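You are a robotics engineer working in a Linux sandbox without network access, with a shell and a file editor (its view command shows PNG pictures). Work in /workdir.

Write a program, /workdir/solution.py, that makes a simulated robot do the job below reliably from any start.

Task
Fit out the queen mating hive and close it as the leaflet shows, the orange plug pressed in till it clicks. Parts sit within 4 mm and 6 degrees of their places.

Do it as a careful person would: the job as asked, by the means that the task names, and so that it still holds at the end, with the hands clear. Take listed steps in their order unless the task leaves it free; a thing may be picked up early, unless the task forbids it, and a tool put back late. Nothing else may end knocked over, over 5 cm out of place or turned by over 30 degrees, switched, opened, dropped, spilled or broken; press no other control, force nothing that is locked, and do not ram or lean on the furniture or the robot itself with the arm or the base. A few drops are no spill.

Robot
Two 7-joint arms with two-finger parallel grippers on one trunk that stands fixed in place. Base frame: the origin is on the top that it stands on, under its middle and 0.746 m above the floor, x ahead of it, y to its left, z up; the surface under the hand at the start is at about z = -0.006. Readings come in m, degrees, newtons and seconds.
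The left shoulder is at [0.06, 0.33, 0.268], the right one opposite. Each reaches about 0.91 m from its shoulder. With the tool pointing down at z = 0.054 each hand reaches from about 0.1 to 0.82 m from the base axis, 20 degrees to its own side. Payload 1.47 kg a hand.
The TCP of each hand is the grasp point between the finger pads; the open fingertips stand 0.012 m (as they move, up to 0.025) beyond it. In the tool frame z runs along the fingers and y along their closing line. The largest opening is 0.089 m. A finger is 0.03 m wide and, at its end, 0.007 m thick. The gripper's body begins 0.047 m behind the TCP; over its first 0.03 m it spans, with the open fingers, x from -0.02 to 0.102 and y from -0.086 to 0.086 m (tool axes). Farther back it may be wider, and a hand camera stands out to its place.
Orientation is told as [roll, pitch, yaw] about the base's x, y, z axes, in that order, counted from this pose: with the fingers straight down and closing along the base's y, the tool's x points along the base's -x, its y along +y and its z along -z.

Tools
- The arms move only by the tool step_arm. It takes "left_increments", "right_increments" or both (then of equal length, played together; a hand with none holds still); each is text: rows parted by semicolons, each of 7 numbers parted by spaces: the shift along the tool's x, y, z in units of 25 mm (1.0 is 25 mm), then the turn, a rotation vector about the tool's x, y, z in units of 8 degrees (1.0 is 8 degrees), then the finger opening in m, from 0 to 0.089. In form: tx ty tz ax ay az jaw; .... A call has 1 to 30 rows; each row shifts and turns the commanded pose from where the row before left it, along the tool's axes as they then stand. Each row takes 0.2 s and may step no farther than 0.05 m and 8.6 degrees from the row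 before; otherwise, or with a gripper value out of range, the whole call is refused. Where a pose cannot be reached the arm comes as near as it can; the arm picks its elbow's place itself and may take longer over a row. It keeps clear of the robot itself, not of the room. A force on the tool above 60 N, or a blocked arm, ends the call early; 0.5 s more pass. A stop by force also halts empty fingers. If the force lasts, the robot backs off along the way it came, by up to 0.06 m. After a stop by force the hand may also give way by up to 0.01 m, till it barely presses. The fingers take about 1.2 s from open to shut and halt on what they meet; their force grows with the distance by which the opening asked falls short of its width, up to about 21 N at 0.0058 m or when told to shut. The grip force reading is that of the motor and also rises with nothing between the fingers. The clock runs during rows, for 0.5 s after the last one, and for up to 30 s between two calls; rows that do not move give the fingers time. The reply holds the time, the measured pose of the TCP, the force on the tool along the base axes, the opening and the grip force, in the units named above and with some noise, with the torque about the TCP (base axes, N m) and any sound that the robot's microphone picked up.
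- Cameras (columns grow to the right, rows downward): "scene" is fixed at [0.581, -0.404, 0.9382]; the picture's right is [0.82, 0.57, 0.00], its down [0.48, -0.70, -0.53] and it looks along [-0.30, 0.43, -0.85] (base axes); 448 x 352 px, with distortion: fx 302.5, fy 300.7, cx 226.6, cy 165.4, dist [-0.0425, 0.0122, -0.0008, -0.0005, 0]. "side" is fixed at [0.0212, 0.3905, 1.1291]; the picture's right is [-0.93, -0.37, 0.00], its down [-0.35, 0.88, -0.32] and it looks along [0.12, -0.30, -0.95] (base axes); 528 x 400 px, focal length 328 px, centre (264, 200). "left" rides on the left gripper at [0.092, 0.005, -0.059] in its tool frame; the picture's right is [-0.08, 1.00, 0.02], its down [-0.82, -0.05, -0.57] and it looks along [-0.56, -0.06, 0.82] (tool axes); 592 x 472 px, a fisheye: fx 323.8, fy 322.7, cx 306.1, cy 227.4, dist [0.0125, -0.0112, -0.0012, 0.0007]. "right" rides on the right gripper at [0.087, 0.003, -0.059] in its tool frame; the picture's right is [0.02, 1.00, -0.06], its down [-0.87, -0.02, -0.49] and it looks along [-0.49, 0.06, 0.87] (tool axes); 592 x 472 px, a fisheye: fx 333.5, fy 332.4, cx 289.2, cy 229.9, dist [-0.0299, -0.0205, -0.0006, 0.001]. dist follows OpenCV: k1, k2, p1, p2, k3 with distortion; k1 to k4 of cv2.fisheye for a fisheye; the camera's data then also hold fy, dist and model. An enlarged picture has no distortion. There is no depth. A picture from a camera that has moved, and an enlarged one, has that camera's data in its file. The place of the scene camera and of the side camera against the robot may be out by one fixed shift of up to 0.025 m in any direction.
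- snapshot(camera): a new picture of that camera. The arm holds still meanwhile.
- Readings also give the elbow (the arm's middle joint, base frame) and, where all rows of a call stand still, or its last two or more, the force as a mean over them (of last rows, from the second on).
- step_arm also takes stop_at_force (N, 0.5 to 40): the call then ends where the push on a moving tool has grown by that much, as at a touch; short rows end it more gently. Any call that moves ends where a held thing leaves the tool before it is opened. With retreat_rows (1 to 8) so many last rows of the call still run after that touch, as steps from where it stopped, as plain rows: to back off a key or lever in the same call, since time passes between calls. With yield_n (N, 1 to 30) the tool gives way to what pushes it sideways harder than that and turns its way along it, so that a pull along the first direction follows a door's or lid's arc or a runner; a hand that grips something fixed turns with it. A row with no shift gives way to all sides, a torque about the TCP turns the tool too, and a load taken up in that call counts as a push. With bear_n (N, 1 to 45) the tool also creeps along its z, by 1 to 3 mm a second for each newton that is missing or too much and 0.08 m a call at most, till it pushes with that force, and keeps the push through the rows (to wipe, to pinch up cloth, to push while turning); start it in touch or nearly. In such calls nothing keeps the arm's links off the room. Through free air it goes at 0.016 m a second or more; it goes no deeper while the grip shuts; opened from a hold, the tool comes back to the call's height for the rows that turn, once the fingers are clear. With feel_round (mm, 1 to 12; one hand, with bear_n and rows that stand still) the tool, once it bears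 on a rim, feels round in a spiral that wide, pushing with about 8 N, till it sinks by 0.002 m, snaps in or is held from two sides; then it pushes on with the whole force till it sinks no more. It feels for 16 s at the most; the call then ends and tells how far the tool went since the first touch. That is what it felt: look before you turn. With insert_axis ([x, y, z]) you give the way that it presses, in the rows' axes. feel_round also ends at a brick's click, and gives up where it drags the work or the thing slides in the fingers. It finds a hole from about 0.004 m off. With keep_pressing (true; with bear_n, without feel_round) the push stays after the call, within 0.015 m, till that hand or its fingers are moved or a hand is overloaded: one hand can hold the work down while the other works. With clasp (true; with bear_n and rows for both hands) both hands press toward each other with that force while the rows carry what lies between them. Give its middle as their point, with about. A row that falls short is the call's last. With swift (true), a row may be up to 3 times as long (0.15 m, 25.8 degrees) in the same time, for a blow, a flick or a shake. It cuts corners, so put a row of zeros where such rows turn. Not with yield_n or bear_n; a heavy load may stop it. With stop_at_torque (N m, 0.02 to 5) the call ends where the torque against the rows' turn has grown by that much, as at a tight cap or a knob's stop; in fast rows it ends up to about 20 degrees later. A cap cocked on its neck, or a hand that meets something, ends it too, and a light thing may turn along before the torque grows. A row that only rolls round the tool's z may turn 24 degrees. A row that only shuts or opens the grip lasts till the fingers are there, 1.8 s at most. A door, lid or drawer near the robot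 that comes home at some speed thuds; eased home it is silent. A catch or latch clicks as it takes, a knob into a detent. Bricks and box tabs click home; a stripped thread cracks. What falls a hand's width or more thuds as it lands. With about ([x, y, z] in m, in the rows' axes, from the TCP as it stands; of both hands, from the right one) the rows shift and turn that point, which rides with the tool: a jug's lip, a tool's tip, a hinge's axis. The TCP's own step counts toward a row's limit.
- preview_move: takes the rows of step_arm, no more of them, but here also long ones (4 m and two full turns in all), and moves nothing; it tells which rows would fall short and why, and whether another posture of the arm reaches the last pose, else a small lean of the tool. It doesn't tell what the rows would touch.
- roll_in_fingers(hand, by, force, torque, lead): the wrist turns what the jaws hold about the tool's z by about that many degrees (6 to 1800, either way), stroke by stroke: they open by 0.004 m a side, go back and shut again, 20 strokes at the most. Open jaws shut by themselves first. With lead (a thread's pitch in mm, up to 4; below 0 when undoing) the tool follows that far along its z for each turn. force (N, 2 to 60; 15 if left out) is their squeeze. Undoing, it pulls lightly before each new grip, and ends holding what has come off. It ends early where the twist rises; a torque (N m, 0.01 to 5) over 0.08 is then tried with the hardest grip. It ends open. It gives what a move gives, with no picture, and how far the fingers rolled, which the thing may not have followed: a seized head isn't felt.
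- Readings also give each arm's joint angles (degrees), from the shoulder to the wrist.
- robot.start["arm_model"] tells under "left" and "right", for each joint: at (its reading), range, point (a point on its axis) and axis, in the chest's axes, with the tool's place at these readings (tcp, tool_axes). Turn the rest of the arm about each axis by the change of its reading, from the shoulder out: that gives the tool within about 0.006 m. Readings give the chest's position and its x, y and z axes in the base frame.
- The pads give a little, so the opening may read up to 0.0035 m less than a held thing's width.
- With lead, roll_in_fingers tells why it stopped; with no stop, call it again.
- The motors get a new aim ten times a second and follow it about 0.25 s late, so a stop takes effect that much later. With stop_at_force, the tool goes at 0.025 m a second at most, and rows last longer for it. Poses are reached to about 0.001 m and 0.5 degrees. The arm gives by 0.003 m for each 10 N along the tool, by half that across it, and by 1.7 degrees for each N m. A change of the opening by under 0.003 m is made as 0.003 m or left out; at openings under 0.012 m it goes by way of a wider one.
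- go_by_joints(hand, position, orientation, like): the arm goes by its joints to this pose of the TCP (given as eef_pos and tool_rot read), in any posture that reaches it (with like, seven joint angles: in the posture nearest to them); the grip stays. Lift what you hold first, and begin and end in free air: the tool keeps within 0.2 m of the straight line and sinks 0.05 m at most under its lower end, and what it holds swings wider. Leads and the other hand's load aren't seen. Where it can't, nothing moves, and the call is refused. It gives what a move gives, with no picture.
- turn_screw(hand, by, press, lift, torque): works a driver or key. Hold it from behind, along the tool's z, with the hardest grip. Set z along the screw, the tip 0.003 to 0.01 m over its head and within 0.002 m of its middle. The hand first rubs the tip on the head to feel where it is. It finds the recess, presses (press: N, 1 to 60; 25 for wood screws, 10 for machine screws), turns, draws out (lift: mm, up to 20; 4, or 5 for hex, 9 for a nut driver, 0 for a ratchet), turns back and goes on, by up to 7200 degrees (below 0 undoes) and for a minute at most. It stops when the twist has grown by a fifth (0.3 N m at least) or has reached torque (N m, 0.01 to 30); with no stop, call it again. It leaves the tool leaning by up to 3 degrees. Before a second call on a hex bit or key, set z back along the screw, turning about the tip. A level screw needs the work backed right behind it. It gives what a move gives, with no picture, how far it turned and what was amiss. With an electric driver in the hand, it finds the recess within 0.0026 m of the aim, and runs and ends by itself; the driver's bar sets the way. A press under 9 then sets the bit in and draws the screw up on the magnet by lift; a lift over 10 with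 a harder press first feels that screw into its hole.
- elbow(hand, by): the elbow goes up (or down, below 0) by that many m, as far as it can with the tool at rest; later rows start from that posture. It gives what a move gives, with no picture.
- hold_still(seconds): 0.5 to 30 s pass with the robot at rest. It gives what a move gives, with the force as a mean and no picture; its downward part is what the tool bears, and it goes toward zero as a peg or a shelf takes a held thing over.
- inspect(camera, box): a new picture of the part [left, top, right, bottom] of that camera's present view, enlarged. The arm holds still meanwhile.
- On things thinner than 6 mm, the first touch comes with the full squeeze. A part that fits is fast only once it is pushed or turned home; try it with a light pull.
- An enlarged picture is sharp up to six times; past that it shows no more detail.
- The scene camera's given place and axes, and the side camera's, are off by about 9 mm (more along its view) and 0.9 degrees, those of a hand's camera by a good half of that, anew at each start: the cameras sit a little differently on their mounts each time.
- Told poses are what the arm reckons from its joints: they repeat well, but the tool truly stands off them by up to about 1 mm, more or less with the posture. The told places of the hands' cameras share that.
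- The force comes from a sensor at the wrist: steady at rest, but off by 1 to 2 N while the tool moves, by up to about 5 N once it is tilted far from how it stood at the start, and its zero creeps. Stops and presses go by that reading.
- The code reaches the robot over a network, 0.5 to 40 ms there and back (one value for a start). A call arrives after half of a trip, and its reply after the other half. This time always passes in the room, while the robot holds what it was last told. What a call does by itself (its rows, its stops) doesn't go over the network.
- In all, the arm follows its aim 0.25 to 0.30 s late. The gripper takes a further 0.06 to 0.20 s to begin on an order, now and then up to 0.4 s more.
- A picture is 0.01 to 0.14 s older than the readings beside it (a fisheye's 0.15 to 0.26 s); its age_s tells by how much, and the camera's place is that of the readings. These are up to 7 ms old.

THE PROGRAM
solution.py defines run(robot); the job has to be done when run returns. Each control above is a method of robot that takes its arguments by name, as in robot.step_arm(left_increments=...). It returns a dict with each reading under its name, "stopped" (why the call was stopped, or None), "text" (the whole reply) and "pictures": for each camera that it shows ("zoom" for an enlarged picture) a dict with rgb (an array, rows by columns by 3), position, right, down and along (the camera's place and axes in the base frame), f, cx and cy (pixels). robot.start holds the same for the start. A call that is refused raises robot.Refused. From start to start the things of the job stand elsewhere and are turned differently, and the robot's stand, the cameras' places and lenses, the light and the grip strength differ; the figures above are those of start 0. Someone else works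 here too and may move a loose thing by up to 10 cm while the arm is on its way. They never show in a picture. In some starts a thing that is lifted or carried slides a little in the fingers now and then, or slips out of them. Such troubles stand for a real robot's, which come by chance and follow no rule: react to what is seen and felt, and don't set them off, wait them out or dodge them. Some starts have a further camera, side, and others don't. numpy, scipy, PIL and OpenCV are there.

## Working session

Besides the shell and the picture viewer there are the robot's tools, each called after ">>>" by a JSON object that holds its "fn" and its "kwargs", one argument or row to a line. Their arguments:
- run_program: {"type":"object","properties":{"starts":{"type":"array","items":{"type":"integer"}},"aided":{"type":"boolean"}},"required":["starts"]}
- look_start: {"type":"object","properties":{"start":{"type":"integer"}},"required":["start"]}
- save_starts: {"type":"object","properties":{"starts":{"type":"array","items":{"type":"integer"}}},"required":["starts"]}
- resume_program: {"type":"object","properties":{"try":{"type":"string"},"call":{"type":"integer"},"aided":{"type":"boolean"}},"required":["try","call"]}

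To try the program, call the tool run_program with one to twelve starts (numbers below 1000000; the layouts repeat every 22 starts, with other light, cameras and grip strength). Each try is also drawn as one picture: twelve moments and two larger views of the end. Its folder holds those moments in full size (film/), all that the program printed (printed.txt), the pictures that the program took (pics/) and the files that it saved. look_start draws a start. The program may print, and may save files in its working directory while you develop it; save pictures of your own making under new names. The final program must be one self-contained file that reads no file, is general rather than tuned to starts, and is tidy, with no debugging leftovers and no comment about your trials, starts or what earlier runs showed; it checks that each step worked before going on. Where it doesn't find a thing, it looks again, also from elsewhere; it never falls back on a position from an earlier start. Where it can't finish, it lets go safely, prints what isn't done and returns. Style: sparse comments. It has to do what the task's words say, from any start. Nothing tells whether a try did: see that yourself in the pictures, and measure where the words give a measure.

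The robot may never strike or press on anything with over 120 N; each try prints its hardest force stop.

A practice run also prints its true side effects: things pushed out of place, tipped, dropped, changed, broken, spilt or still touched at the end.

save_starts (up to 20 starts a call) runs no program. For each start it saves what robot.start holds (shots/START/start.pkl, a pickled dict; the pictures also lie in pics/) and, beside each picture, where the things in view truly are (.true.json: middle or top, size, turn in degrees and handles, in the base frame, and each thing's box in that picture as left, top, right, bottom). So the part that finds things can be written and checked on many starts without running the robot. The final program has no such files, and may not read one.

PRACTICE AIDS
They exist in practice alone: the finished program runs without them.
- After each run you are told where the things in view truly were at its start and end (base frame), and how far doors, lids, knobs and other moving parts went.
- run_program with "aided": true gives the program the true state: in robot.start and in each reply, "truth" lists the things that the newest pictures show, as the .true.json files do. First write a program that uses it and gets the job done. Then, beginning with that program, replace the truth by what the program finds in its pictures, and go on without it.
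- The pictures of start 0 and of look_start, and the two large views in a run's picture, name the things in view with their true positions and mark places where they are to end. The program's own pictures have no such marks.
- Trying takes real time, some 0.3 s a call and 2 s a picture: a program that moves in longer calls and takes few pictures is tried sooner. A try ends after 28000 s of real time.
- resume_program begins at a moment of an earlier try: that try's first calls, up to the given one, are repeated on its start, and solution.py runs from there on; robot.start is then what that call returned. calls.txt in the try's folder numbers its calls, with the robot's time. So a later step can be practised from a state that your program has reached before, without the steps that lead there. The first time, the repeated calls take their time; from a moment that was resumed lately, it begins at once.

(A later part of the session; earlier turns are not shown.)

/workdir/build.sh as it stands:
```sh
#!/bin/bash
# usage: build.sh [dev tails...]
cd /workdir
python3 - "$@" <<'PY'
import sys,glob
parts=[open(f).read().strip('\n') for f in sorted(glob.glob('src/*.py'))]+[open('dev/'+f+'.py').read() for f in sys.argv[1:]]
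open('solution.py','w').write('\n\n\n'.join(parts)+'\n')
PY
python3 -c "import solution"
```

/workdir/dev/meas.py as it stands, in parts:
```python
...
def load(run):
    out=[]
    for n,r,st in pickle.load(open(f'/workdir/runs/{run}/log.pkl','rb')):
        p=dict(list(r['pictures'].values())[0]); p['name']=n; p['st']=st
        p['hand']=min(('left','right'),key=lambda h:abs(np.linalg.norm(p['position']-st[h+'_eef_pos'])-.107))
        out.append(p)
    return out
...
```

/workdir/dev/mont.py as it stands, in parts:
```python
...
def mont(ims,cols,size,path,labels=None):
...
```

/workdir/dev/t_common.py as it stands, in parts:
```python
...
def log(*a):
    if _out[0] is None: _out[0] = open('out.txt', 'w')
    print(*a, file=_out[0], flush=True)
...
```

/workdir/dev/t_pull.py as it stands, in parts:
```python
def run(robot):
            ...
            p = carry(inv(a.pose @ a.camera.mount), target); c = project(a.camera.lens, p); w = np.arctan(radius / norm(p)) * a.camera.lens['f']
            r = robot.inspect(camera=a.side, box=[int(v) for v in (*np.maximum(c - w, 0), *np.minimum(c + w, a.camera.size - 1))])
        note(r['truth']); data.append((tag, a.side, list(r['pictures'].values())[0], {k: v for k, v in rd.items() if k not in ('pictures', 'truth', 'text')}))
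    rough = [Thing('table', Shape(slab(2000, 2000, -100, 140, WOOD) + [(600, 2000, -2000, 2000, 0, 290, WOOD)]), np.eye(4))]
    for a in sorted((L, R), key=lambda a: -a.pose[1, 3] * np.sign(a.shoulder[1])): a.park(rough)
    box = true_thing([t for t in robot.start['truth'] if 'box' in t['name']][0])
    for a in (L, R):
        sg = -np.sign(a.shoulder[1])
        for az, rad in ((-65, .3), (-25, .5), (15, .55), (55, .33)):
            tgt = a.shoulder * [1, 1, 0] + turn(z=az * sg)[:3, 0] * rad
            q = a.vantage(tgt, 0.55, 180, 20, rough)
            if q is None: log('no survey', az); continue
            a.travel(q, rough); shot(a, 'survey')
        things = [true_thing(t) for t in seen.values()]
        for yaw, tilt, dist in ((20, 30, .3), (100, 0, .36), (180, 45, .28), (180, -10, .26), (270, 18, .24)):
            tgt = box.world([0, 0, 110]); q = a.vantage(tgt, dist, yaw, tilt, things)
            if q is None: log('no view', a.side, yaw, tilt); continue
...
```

>>> {"fn": "run_program", "kwargs": {
  "starts": [24],
  "aided": true
}}

```text
start 24: the program ran to its end; ended at 93 s after 68 calls; force stops 0; side effects: none; picture: runs/014_start24/film.png
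truly, at the start (base frame, m): blue hive box middle [0.342, 0.028, 0.059], turned -94.0 degrees; comb frame middle [0.541, 0.396, 0.063], turned -148.0 degrees; comb frame middle [0.589, 0.409, 0.063], turned -165.0 degrees; comb frame middle [0.636, 0.422, 0.063], turned 19.0 degrees; comb frame middle [0.684, 0.435, 0.063], turned -165.0 degrees; wire queen excluder middle [0.477, 0.381, 0.06], turned -170.0 degrees; white syrup feeder middle [0.221, -0.201, 0.049], turned 8.0 degrees; cork float middle [0.537, 0.063, 0.045], turned -150.0 degrees; cork float middle [0.181, -0.075, 0.045], turned -63.0 degrees; crown board middle [0.231, 0.334, 0.014], turned -8.0 degrees; narrow feeder lid middle [0.124, 0.147, 0.014], turned -8.0 degrees; hive roof middle [0.454, -0.3, 0.039], turned -106.0 degrees; orange queen cell plug middle [0.196, 0.044, 0.01], turned 169.0 degrees; frame stand middle [0.588, 0.409, 0.05], turned 15.0 degrees; plug block middle [0.241, 0.192, 0.019], turned 83.0 degrees; leaflet middle [0.708, 0.0, 0.135], turned -91.0 degrees
truly, at the end (base frame, m): blue hive box middle [0.342, 0.028, 0.059], turned -94.0 degrees; comb frame middle [0.541, 0.396, 0.063], turned -148.0 degrees; comb frame middle [0.589, 0.409, 0.063], turned -165.0 degrees; comb frame middle [0.636, 0.422, 0.063], turned 19.0 degrees; comb frame middle [0.684, 0.435, 0.063], turned -165.0 degrees; wire queen excluder middle [0.477, 0.381, 0.06], turned -170.0 degrees; white syrup feeder middle [0.221, -0.201, 0.049], turned 8.0 degrees; cork float middle [0.537, 0.063, 0.045], turned -150.0 degrees; cork float middle [0.181, -0.075, 0.045], turned -63.0 degrees; crown board middle [0.231, 0.334, 0.014], turned -8.0 degrees; narrow feeder lid middle [0.124, 0.147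, 0.014], turned -8.0 degrees; hive roof middle [0.454, -0.3, 0.039], turned -106.0 degrees; orange queen cell plug middle [0.196, 0.044, 0.01], turned 169.0 degrees
```

```bash
cd /workdir; cat runs/014_start24/out.txt; cd dev; python3 -c "
import pickle;from mont import mont
D=pickle.load(open('../runs/014_start24/log.pkl','rb'))[0]
mont([d[2]['rgb'] for d in D if d[0]=='survey']+[d[2]['rgb'] for d in D if d[0]=='box'][:4],4,480,'../view/a.jpg')"
```

```text
left 20 30 [  35.   39.   10.   49.    3.  120. -160.] 0.6233003207167549
left 100 0 [ 51.  -4.  -0.  97.  -0.  87. -75.] 5.0637713040017545
left 180 45 [ -24.  -55.   22.  163. -113.  -57.   95.] 1.403386841670475
left 180 -10 [ 41.   5.   3. 101.  -1.  84.  -2.] 2.5825541906418206
left 270 18 [ 58.  -9.   3. 122. -18.  72. 112.] 3.878069557722789
right 20 30 [ 65.  35.  -3.  55. -16. 115. 144.] 1.0111930552959336
right 100 0 [46.  3. -3. 89.  0. 87. 72.] 0.23900104162031255
right 180 45 [ 51. -58.   1. 174.  -2.  19.   3.] 0.7240175002933256
right 180 -10 [50. 17.  1. 86. -0. 87.  1.] 0.6928366053151251
right 270 18 [  44.   -1.   -6.  113.   18.   73. -109.] 9.791787865539796
survey done 93.5
inter -7.396732824427474
```

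View /workdir/view/a.jpg

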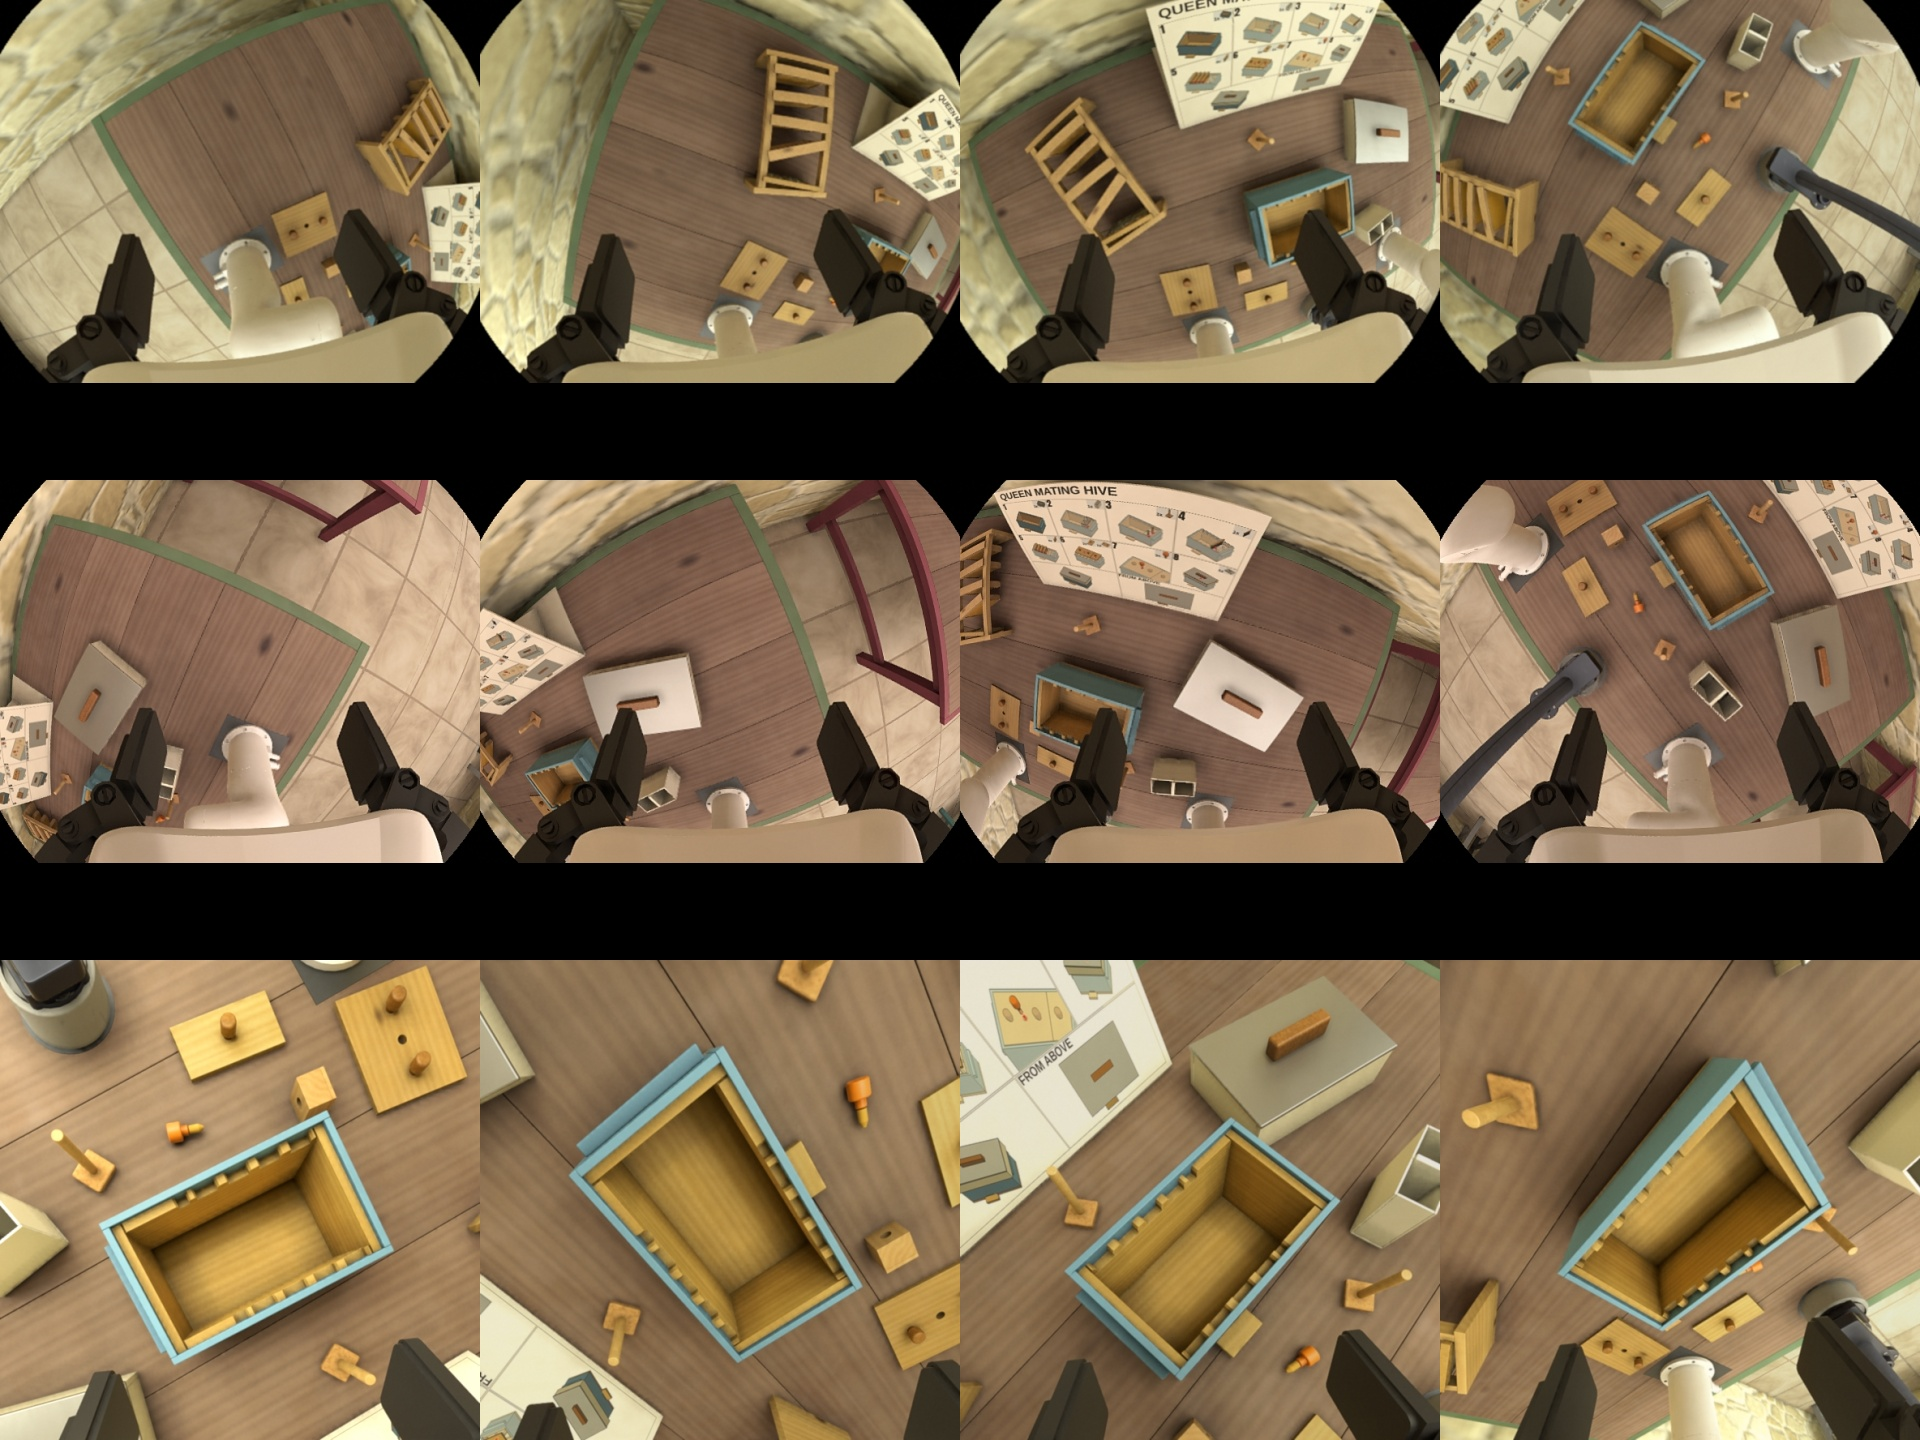

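```bash
cd /workdir && sed -i 's/((-65, .3), (-25, .5), (15, .55), (55, .33))/((-60, .26), (-18, .46), (22, .5), (58, .3))/' dev/t_pull.py && ./build.sh t_common t_pull
```

```text
(no output)
```

>>> {"fn": "run_program", "kwargs": {
  "starts": [22,25,27,30,31,34,36,37,41],
  "aided": true
}}

```text
start 22: the program ran to its end; ended at 949 s after 463 calls; force stops 0; side effects: hive excluder is still touched; picture: runs/015_start22/film.png
truly, at the start (base frame, m): blue hive box middle [0.348, 0.046, 0.057], turned -175.0 degrees; comb frame middle [0.43, -0.218, 0.058], turned 74.0 degrees; comb frame middle [0.417, -0.265, 0.058], turned 74.0 degrees; comb frame middle [0.404, -0.313, 0.058], turned 74.0 degrees; comb frame middle [0.39, -0.361, 0.058], turned -93.0 degrees; wire queen excluder middle [0.443, -0.173, 0.055], turned -106.0 degrees; white syrup feeder middle [0.021, -0.202, 0.046], turned 87.0 degrees; cork float middle [0.234, -0.27, 0.043], turned 162.0 degrees; cork float middle [0.091, 0.03, 0.043], turned 145.0 degrees; crown board middle [0.204, 0.497, 0.009], turned 151.0 degrees; narrow feeder lid middle [0.301, 0.321, 0.009], turned 116.0 degrees; hive roof middle [0.518, 0.447, 0.036], turned -120.0 degrees; orange queen cell plug middle [0.389, 0.203, 0.005], turned -162.0 degrees; frame stand middle [0.417, -0.264, 0.042], turned -106.0 degrees; plug block middle [0.285, 0.185, 0.012], turned -98.0 degrees; leaflet middle [0.665, -0.087, 0.131], turned -91.0 degrees
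truly, at the end (base frame, m): blue hive box middle [0.348, 0.046, 0.057], turned -175.0 degrees; comb frame middle [0.428, -0.219, 0.058], turned 75.0 degrees; comb frame middle [0.415, -0.267, 0.058], turned 75.0 degrees; comb frame middle [0.402, -0.314, 0.058], turned 75.0 degrees; comb frame middle [0.389, -0.362, 0.058], turned -93.0 degrees; wire queen excluder middle [0.443, -0.174, 0.21], turned -106.0 degrees; white syrup feeder middle [0.021, -0.202, 0.046], turned 87.0 degrees; cork float middle [0.234, -0.27, 0.043], turned 162.0 degrees; cork float middle [0.091, 0.03, 0.043], turned 145.0 degrees; crown board middle [0.204, 0.497, 0.009], turned 151.0 degrees; narrow feeder lid middle [0.301, 0.321, 0.009], turned 116.0 degrees; hive roof middle [0.518, 0.447, 0.036], turned -120.0 degrees; orange queen cell plug middle [0.389, 0.203, 0.005], turned -162.0 degrees; frame stand middle [0.415, -0.266, 0.042], turned -106.0 degrees; leaflet middle [0.665, -0.087, 0.131], turned -91.0 degrees

start 25: the program ran to its end; ended at 316 s after 248 calls; force stops 0; side effects: hive frame0 is still touched; picture: runs/015_start25/film.png
truly, at the start (base frame, m): blue hive box middle [0.404, -0.225, 0.057], turned -119.0 degrees; comb frame middle [0.341, -0.546, 0.057], turned -81.0 degrees; comb frame middle [0.35, -0.595, 0.057], turned -81.0 degrees; comb frame middle [0.358, -0.645, 0.057], turned -81.0 degrees; comb frame middle [0.366, -0.694, 0.057], turned -81.0 degrees; wire queen excluder middle [0.334, -0.5, 0.054], turned -81.0 degrees; white syrup feeder middle [0.115, -0.617, 0.046], turned 2.0 degrees; cork float middle [0.224, -0.306, 0.042], turned 124.0 degrees; cork float middle [0.193, -0.684, 0.042], turned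 -75.0 degrees; crown board middle [0.29, 0.16, 0.006], turned -177.0 degrees; narrow feeder lid middle [0.125, -0.031, 0.006], turned 7.0 degrees; hive roof middle [0.56, 0.107, 0.034], turned -2.0 degrees; orange queen cell plug middle [0.12, -0.214, 0.002], turned 174.0 degrees; leaflet middle [0.688, -0.226, 0.118], turned -88.0 degrees; plug block middle [0.216, -0.075, 0.012], turned -93.0 degrees; frame stand middle [0.349, -0.595, 0.038], turned -81.0 degrees
truly, at the end (base frame, m): blue hive box middle [0.404, -0.225, 0.057], turned -119.0 degrees; comb frame middle [0.342, -0.545, 0.056], turned -81.0 degrees; comb frame middle [0.349, -0.594, 0.056], turned -81.0 degrees; comb frame middle [0.357, -0.644, 0.056], turned -81.0 degrees; comb frame middle [0.365, -0.693, 0.056], turned -81.0 degrees; wire queen excluder middle [0.386, -0.291, 0.071], turned 61.0 degrees; white syrup feeder middle [0.115, -0.617, 0.046], turned 2.0 degrees; cork float middle [0.224, -0.306, 0.042], turned 124.0 degrees; cork float middle [0.193, -0.684, 0.042], turned -75.0 degrees; crown board middle [0.29, 0.16, 0.006], turned -177.0 degrees; narrow feeder lid middle [0.125, -0.031, 0.006], turned 7.0 degrees; hive roof middle [0.56, 0.107, 0.034], turned -2.0 degrees; orange queen cell plug middle [0.12, -0.214, 0.002], turned 174.0 degrees; frame stand middle [0.349, -0.593, 0.038], turned -81.0 degrees; leaflet middle [0.688, -0.226, 0.118], turned -88.0 degrees

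start 27: the program ran to its end; ended at 105 s after 77 calls; force stops 0; side effects: hive excluder is still touched; picture: runs/015_start27/film.png
truly, at the start (base frame, m): blue hive box middle [0.433, 0.032, 0.064], turned -178.0 degrees; comb frame middle [0.357, -0.174, 0.065], turned 92.0 degrees; comb frame middle [0.359, -0.224, 0.065], turned 92.0 degrees; comb frame middle [0.361, -0.275, 0.065], turned 92.0 degrees; comb frame middle [0.363, -0.325, 0.065], turned 92.0 degrees; wire queen excluder middle [0.356, -0.126, 0.062], turned -88.0 degrees; white syrup feeder middle [0.139, 0.111, 0.053], turned -4.0 degrees; cork float middle [0.244, -0.007, 0.049], turned -135.0 degrees; cork float middle [0.169, -0.38, 0.049], turned 109.0 degrees; crown board middle [0.212, 0.518, 0.015], turned -127.0 degrees; narrow feeder lid middle [0.345, 0.357, 0.015], turned -96.0 degrees; hive roof middle [0.521, 0.345, 0.042], turned -93.0 degrees; orange queen cell plug middle [0.388, 0.266, 0.011], turned 42.0 degrees; leaflet middle [0.738, 0.067, 0.142], turned -96.0 degrees; frame stand middle [0.359, -0.223, 0.051], turned -88.0 degrees; plug block middle [0.3, 0.257, 0.018], turned -90.0 degrees
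truly, at the end (base frame, m): blue hive box middle [0.433, 0.032, 0.064], turned -178.0 degrees; comb frame middle [0.357, -0.173, 0.065], turned 92.0 degrees; comb frame middle [0.359, -0.224, 0.065], turned 92.0 degrees; comb frame middle [0.361, -0.274, 0.065], turned 92.0 degrees; comb frame middle [0.363, -0.325, 0.065], turned 92.0 degrees; wire queen excluder middle [0.356, -0.126, 0.062], turned -88.0 degrees; white syrup feeder middle [0.139, 0.111, 0.053], turned -4.0 degrees; cork float middle [0.244, -0.007, 0.049], turned -135.0 degrees; cork float middle [0.169, -0.38, 0.049], turned 109.0 degrees; crown board middle [0.212, 0.518, 0.015], turned -127.0 degrees; narrow feeder lid middle [0.345, 0.357, 0.015], turned -96.0 degrees; hive roof middle [0.521, 0.345, 0.042], turned -93.0 degrees; orange queen cell plug middle [0.388, 0.266, 0.011], turned 42.0 degrees; frame stand middle [0.359, -0.223, 0.051], turned -88.0 degrees; leaflet middle [0.738, 0.067, 0.142], turned -96.0 degrees; plug block middle [0.3, 0.257, 0.018], turned -90.0 degrees

start 30: the program ran to its end; ended at 1092 s after 516 calls; force stops 0; side effects: hive excluder is still touched; picture: runs/015_start30/film.png
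truly, at the start (base frame, m): blue hive box middle [0.429, -0.199, 0.065], turned -30.0 degrees; comb frame middle [0.466, -0.461, 0.065], turned 93.0 degrees; comb frame middle [0.467, -0.509, 0.065], turned 91.0 degrees; comb frame middle [0.467, -0.557, 0.065], turned 91.0 degrees; comb frame middle [0.467, -0.613, 0.065], turned 96.0 degrees; wire queen excluder middle [0.466, -0.416, 0.062], turned -89.0 degrees; white syrup feeder middle [0.194, -0.457, 0.054], turned -13.0 degrees; cork float middle [0.419, -0.697, 0.05], turned -9.0 degrees; cork float middle [0.147, -0.565, 0.05], turned 19.0 degrees; crown board middle [0.305, 0.137, 0.016], turned -94.0 degrees; narrow feeder lid middle [0.131, 0.06, 0.015], turned -128.0 degrees; hive roof middle [0.497, 0.133, 0.043], turned -105.0 degrees; orange queen cell plug middle [0.194, -0.181, 0.012], turned 98.0 degrees; frame stand middle [0.467, -0.508, 0.049], turned -89.0 degrees; plug block middle [0.268, -0.038, 0.021], turned 41.0 degrees; leaflet middle [0.726, -0.179, 0.13], turned -85.0 degrees
truly, at the end (base frame, m): blue hive box middle [0.429, -0.199, 0.065], turned -30.0 degrees; comb frame middle [0.46, -0.454, 0.065], turned 94.0 degrees; comb frame middle [0.462, -0.502, 0.065], turned 92.0 degrees; comb frame middle [0.463, -0.55, 0.065], turned 92.0 degrees; comb frame middle [0.464, -0.606, 0.065], turned 97.0 degrees; wire queen excluder middle [0.467, -0.415, 0.222], turned -89.0 degrees; white syrup feeder middle [0.194, -0.457, 0.054], turned -13.0 degrees; cork float middle [0.419, -0.697, 0.05], turned -9.0 degrees; cork float middle [0.147, -0.565, 0.05], turned 19.0 degrees; crown board middle [0.305, 0.137, 0.016], turned -94.0 degrees; narrow feeder lid middle [0.131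, 0.06, 0.015], turned -128.0 degrees; hive roof middle [0.497, 0.133, 0.043], turned -105.0 degrees; orange queen cell plug middle [0.194, -0.181, 0.012], turned 98.0 degrees; frame stand middle [0.461, -0.501, 0.049], turned -88.0 degrees; leaflet middle [0.726, -0.179, 0.13], turned -85.0 degrees

start 31: the program ran to its end; ended at 86 s after 64 calls; force stops 0; side effects: none; picture: runs/015_start31/film.png
truly, at the start (base frame, m): blue hive box middle [0.456, 0.307, 0.055], turned 94.0 degrees; comb frame middle [0.426, 0.035, 0.056], turned 102.0 degrees; comb frame middle [0.437, -0.013, 0.056], turned 102.0 degrees; comb frame middle [0.447, -0.061, 0.056], turned 114.0 degrees; comb frame middle [0.458, -0.109, 0.056], turned 102.0 degrees; wire queen excluder middle [0.416, 0.08, 0.053], turned -78.0 degrees; white syrup feeder middle [0.2, -0.153, 0.045], turned -40.0 degrees; cork float middle [0.119, 0.116, 0.042], turned 68.0 degrees; cork float middle [0.378, -0.247, 0.042], turned 157.0 degrees; crown board middle [0.044, 0.647, 0.01], turned -119.0 degrees; narrow feeder lid middle [0.05, 0.458, 0.01], turned 77.0 degrees; hive roof middle [0.574, 0.65, 0.035], turned -86.0 degrees; orange queen cell plug middle [0.218, 0.211, 0.007], turned -43.0 degrees; frame stand middle [0.437, -0.012, 0.045], turned -78.0 degrees; plug block middle [0.213, 0.463, 0.013], turned -85.0 degrees; leaflet middle [0.688, 0.215, 0.137], turned -91.0 degrees
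truly, at the end (base frame, m): blue hive box middle [0.456, 0.307, 0.055], turned 94.0 degrees; comb frame middle [0.426, 0.035, 0.056], turned 102.0 degrees; comb frame middle [0.437, -0.013, 0.056], turned 102.0 degrees; comb frame middle [0.447, -0.061, 0.056], turned 114.0 degrees; comb frame middle [0.458, -0.109, 0.056], turned 102.0 degrees; wire queen excluder middle [0.416, 0.08, 0.053], turned -78.0 degrees; white syrup feeder middle [0.2, -0.153, 0.045], turned -40.0 degrees; cork float middle [0.119, 0.116, 0.042], turned 68.0 degrees; cork float middle [0.378, -0.247, 0.042], turned 157.0 degrees; crown board middle [0.044, 0.647, 0.01], turned -119.0 degrees; narrow feeder lid middle [0.05, 0.458, 0.01], turned 77.0 degrees; hive roof middle [0.574, 0.65, 0.035], turned -86.0 degrees; orange queen cell plug middle [0.218, 0.211, 0.007], turned -43.0 degrees

start 34: the program ran to its end; ended at 774 s after 429 calls; force stops 0; side effects: hive excluder is still touched; picture: runs/015_start34/film.png
truly, at the start (base frame, m): blue hive box middle [0.346, 0.044, 0.057], turned -88.0 degrees; comb frame middle [0.454, -0.208, 0.058], turned 91.0 degrees; comb frame middle [0.455, -0.258, 0.058], turned 91.0 degrees; comb frame middle [0.456, -0.308, 0.058], turned 91.0 degrees; comb frame middle [0.456, -0.358, 0.058], turned 91.0 degrees; wire queen excluder middle [0.454, -0.161, 0.055], turned -89.0 degrees; white syrup feeder middle [0.095, -0.196, 0.046], turned 38.0 degrees; cork float middle [0.279, -0.228, 0.043], turned -62.0 degrees; cork float middle [0.536, -0.475, 0.043], turned 89.0 degrees; crown board middle [0.251, 0.404, 0.009], turned -27.0 degrees; narrow feeder lid middle [0.124, 0.037, 0.009], turned -11.0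 degrees; hive roof middle [0.489, 0.378, 0.036], turned -78.0 degrees; orange queen cell plug middle [0.47, 0.172, 0.006], turned 26.0 degrees; plug block middle [0.272, 0.218, 0.012], turned -76.0 degrees; frame stand middle [0.455, -0.257, 0.045], turned -89.0 degrees
truly, at the end (base frame, m): blue hive box middle [0.346, 0.044, 0.057], turned -88.0 degrees; comb frame middle [0.453, -0.208, 0.054], turned 90.0 degrees; comb frame middle [0.453, -0.258, 0.054], turned 90.0 degrees; comb frame middle [0.452, -0.308, 0.054], turned 90.0 degrees; comb frame middle [0.452, -0.358, 0.054], turned 90.0 degrees; wire queen excluder middle [0.456, -0.161, 0.213], turned -89.0 degrees; white syrup feeder middle [0.095, -0.196, 0.046], turned 38.0 degrees; cork float middle [0.279, -0.228, 0.043], turned -62.0 degrees; cork float middle [0.536, -0.475, 0.043], turned 89.0 degrees; crown board middle [0.251, 0.404, 0.009], turned -27.0 degrees; narrow feeder lid middle [0.124, 0.037, 0.009], turned -11.0 degrees; hive roof middle [0.489, 0.378, 0.036], turned -78.0 degrees; orange queen cell plug middle [0.47, 0.172, 0.006], turned 26.0 degrees; frame stand middle [0.453, -0.257, 0.045], turned -90.0 degrees; leaflet middle [0.711, -0.011, 0.127], turned -91.0 degrees

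start 36: the program ran to its end; ended at 1608 s after 742 calls; force stops 0; side effects: none; picture: runs/015_start36/film.png
truly, at the start (base frame, m): blue hive box middle [0.399, -0.268, 0.064], turned -18.0 degrees; comb frame middle [0.541, 0.103, 0.068], turned -87.0 degrees; comb frame middle [0.539, 0.139, 0.068], turned -87.0 degrees; comb frame middle [0.536, 0.205, 0.068], turned -87.0 degrees; comb frame middle [0.534, 0.255, 0.068], turned -87.0 degrees; wire queen excluder middle [0.544, 0.056, 0.065], turned -87.0 degrees; white syrup feeder middle [0.109, -0.578, 0.053], turned -99.0 degrees; cork float middle [0.135, -0.487, 0.049], turned -107.0 degrees; cork float middle [0.203, -0.486, 0.049], turned 16.0 degrees; crown board middle [0.212, 0.223, 0.015], turned 55.0 degrees; narrow feeder lid middle [0.386, -0.082, 0.015], turned -104.0 degrees; hive roof middle [0.355, -0.566, 0.042], turned -100.0 degrees; orange queen cell plug middle [0.533, -0.098, 0.01], turned -20.0 degrees; frame stand middle [0.539, 0.153, 0.051], turned 93.0 degrees; plug block middle [0.268, -0.036, 0.018], turned -112.0 degrees; leaflet middle [0.708, -0.358, 0.122], turned -91.0 degrees
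truly, at the end (base frame, m): blue hive box middle [0.4, -0.268, 0.064], turned -18.0 degrees; comb frame middle [0.54, 0.099, 0.128], turned -89.0 degrees; comb frame middle [0.539, 0.136, 0.068], turned -89.0 degrees; comb frame middle [0.537, 0.202, 0.068], turned -89.0 degrees; comb frame middle [0.536, 0.253, 0.068], turned -89.0 degrees; wire queen excluder middle [0.463, -0.273, 0.077], turned 162.0 degrees; white syrup feeder middle [0.109, -0.578, 0.053], turned -99.0 degrees; cork float middle [0.135, -0.487, 0.049], turned -107.0 degrees; cork float middle [0.203, -0.486, 0.049], turned 16.0 degrees; crown board middle [0.212, 0.223, 0.015], turned 55.0 degrees; narrow feeder lid middle [0.386, -0.082, 0.015], turned -104.0 degrees; hive roof middle [0.355, -0.566, 0.042], turned -100.0 degrees; orange queen cell plug middle [0.533, -0.098, 0.01], turned -20.0 degrees; frame stand middle [0.539, 0.15, 0.051], turned 91.0 degrees; plug block middle [0.268, -0.036, 0.018], turned -112.0 degrees

start 37: the program ran to its end; ended at 88 s after 67 calls; force stops 0; side effects: none; picture: runs/015_start37/film.png
truly, at the start (base frame, m): blue hive box middle [0.398, -0.065, 0.056], turned -98.0 degrees; comb frame middle [0.413, -0.372, 0.056], turned -113.0 degrees; comb frame middle [0.406, -0.423, 0.056], turned 82.0 degrees; comb frame middle [0.399, -0.473, 0.056], turned 82.0 degrees; comb frame middle [0.392, -0.524, 0.056], turned 82.0 degrees; wire queen excluder middle [0.42, -0.325, 0.053], turned -98.0 degrees; white syrup feeder middle [0.056, -0.195, 0.046], turned -89.0 degrees; cork float middle [0.113, -0.536, 0.043], turned -105.0 degrees; cork float middle [0.189, -0.377, 0.043], turned 161.0 degrees; crown board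 middle [0.216, 0.42, 0.011], turned -16.0 degrees; narrow feeder lid middle [0.235, -0.001, 0.011], turned -86.0 degrees; hive roof middle [0.481, 0.26, 0.036], turned -82.0 degrees; orange queen cell plug middle [0.125, 0.196, 0.007], turned 148.0 degrees; frame stand middle [0.406, -0.422, 0.046], turned -98.0 degrees; leaflet middle [0.714, -0.192, 0.133], turned -96.0 degrees; plug block middle [0.304, 0.092, 0.014], turned -64.0 degrees
truly, at the end (base frame, m): blue hive box middle [0.398, -0.065, 0.056], turned -98.0 degrees; comb frame middle [0.413, -0.372, 0.056], turned -113.0 degrees; comb frame middle [0.406, -0.423, 0.056], turned 82.0 degrees; comb frame middle [0.399, -0.473, 0.056], turned 82.0 degrees; comb frame middle [0.392, -0.524, 0.056], turned 82.0 degrees; wire queen excluder middle [0.42, -0.325, 0.053], turned -98.0 degrees; white syrup feeder middle [0.056, -0.195, 0.046], turned -89.0 degrees; cork float middle [0.113, -0.536, 0.043], turned -105.0 degrees; cork float middle [0.189, -0.377, 0.043], turned 161.0 degrees; crown board middle [0.216, 0.42, 0.011], turned -16.0 degrees; narrow feeder lid middle [0.235, -0.001, 0.011], turned -86.0 degrees; hive roof middle [0.481, 0.26, 0.036], turned -82.0 degrees; orange queen cell plug middle [0.125, 0.196, 0.007], turned 148.0 degrees; frame stand middle [0.406, -0.422, 0.046], turned -98.0 degrees

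start 41: the program ran to its end; ended at 1474 s after 683 calls; force stops 0; side effects: none; picture: runs/015_start41/film.png
truly, at the start (base frame, m): blue hive box middle [0.394, 0.113, 0.065], turned 14.0 degrees; comb frame middle [0.436, -0.129, 0.065], turned -96.0 degrees; comb frame middle [0.432, -0.178, 0.065], turned -96.0 degrees; comb frame middle [0.427, -0.227, 0.065], turned -96.0 degrees; comb frame middle [0.422, -0.275, 0.065], turned -96.0 degrees; wire queen excluder middle [0.441, -0.084, 0.063], turned -96.0 degrees; white syrup feeder middle [0.205, -0.214, 0.054], turned -60.0 degrees; cork float middle [0.173, -0.032, 0.05], turned -3.0 degrees; cork float middle [0.095, 0.005, 0.05], turned -55.0 degrees; crown board middle [0.107, 0.581, 0.014], turned 93.0 degrees; narrow feeder lid middle [0.152, 0.162, 0.014], turned -18.0 degrees; hive roof middle [0.451, 0.507, 0.042], turned -106.0 degrees; orange queen cell plug middle [0.245, 0.426, 0.01], turned 58.0 degrees; frame stand middle [0.432, -0.177, 0.048], turned -96.0 degrees; plug block middle [0.239, 0.291, 0.02], turned -147.0 degrees; leaflet middle [0.697, 0.206, 0.138], turned -96.0 degrees
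truly, at the end (base frame, m): blue hive box middle [0.394, 0.113, 0.065], turned 14.0 degrees; comb frame middle [0.433, -0.128, 0.125], turned -97.0 degrees; comb frame middle [0.428, -0.173, 0.063], turned -96.0 degrees; comb frame middle [0.423, -0.222, 0.063], turned -96.0 degrees; comb frame middle [0.418, -0.271, 0.063], turned -96.0 degrees; wire queen excluder middle [0.454, 0.144, 0.079], turned 14.0 degrees; white syrup feeder middle [0.205, -0.214, 0.054], turned -60.0 degrees; cork float middle [0.173, -0.032, 0.05], turned -3.0 degrees; cork float middle [0.095, 0.005, 0.05], turned -55.0 degrees; crown board middle [0.107, 0.581, 0.014], turned 93.0 degrees; narrow feeder lid middle [0.152, 0.162, 0.014], turned -18.0 degrees; hive roof middle [0.451, 0.507, 0.042], turned -106.0 degrees; orange queen cell plug middle [0.245, 0.426, 0.01], turned 58.0 degrees; frame stand middle [0.428, -0.172, 0.048], turned -96.0 degrees; leaflet middle [0.697, 0.206, 0.138], turned -96.0 degrees
```

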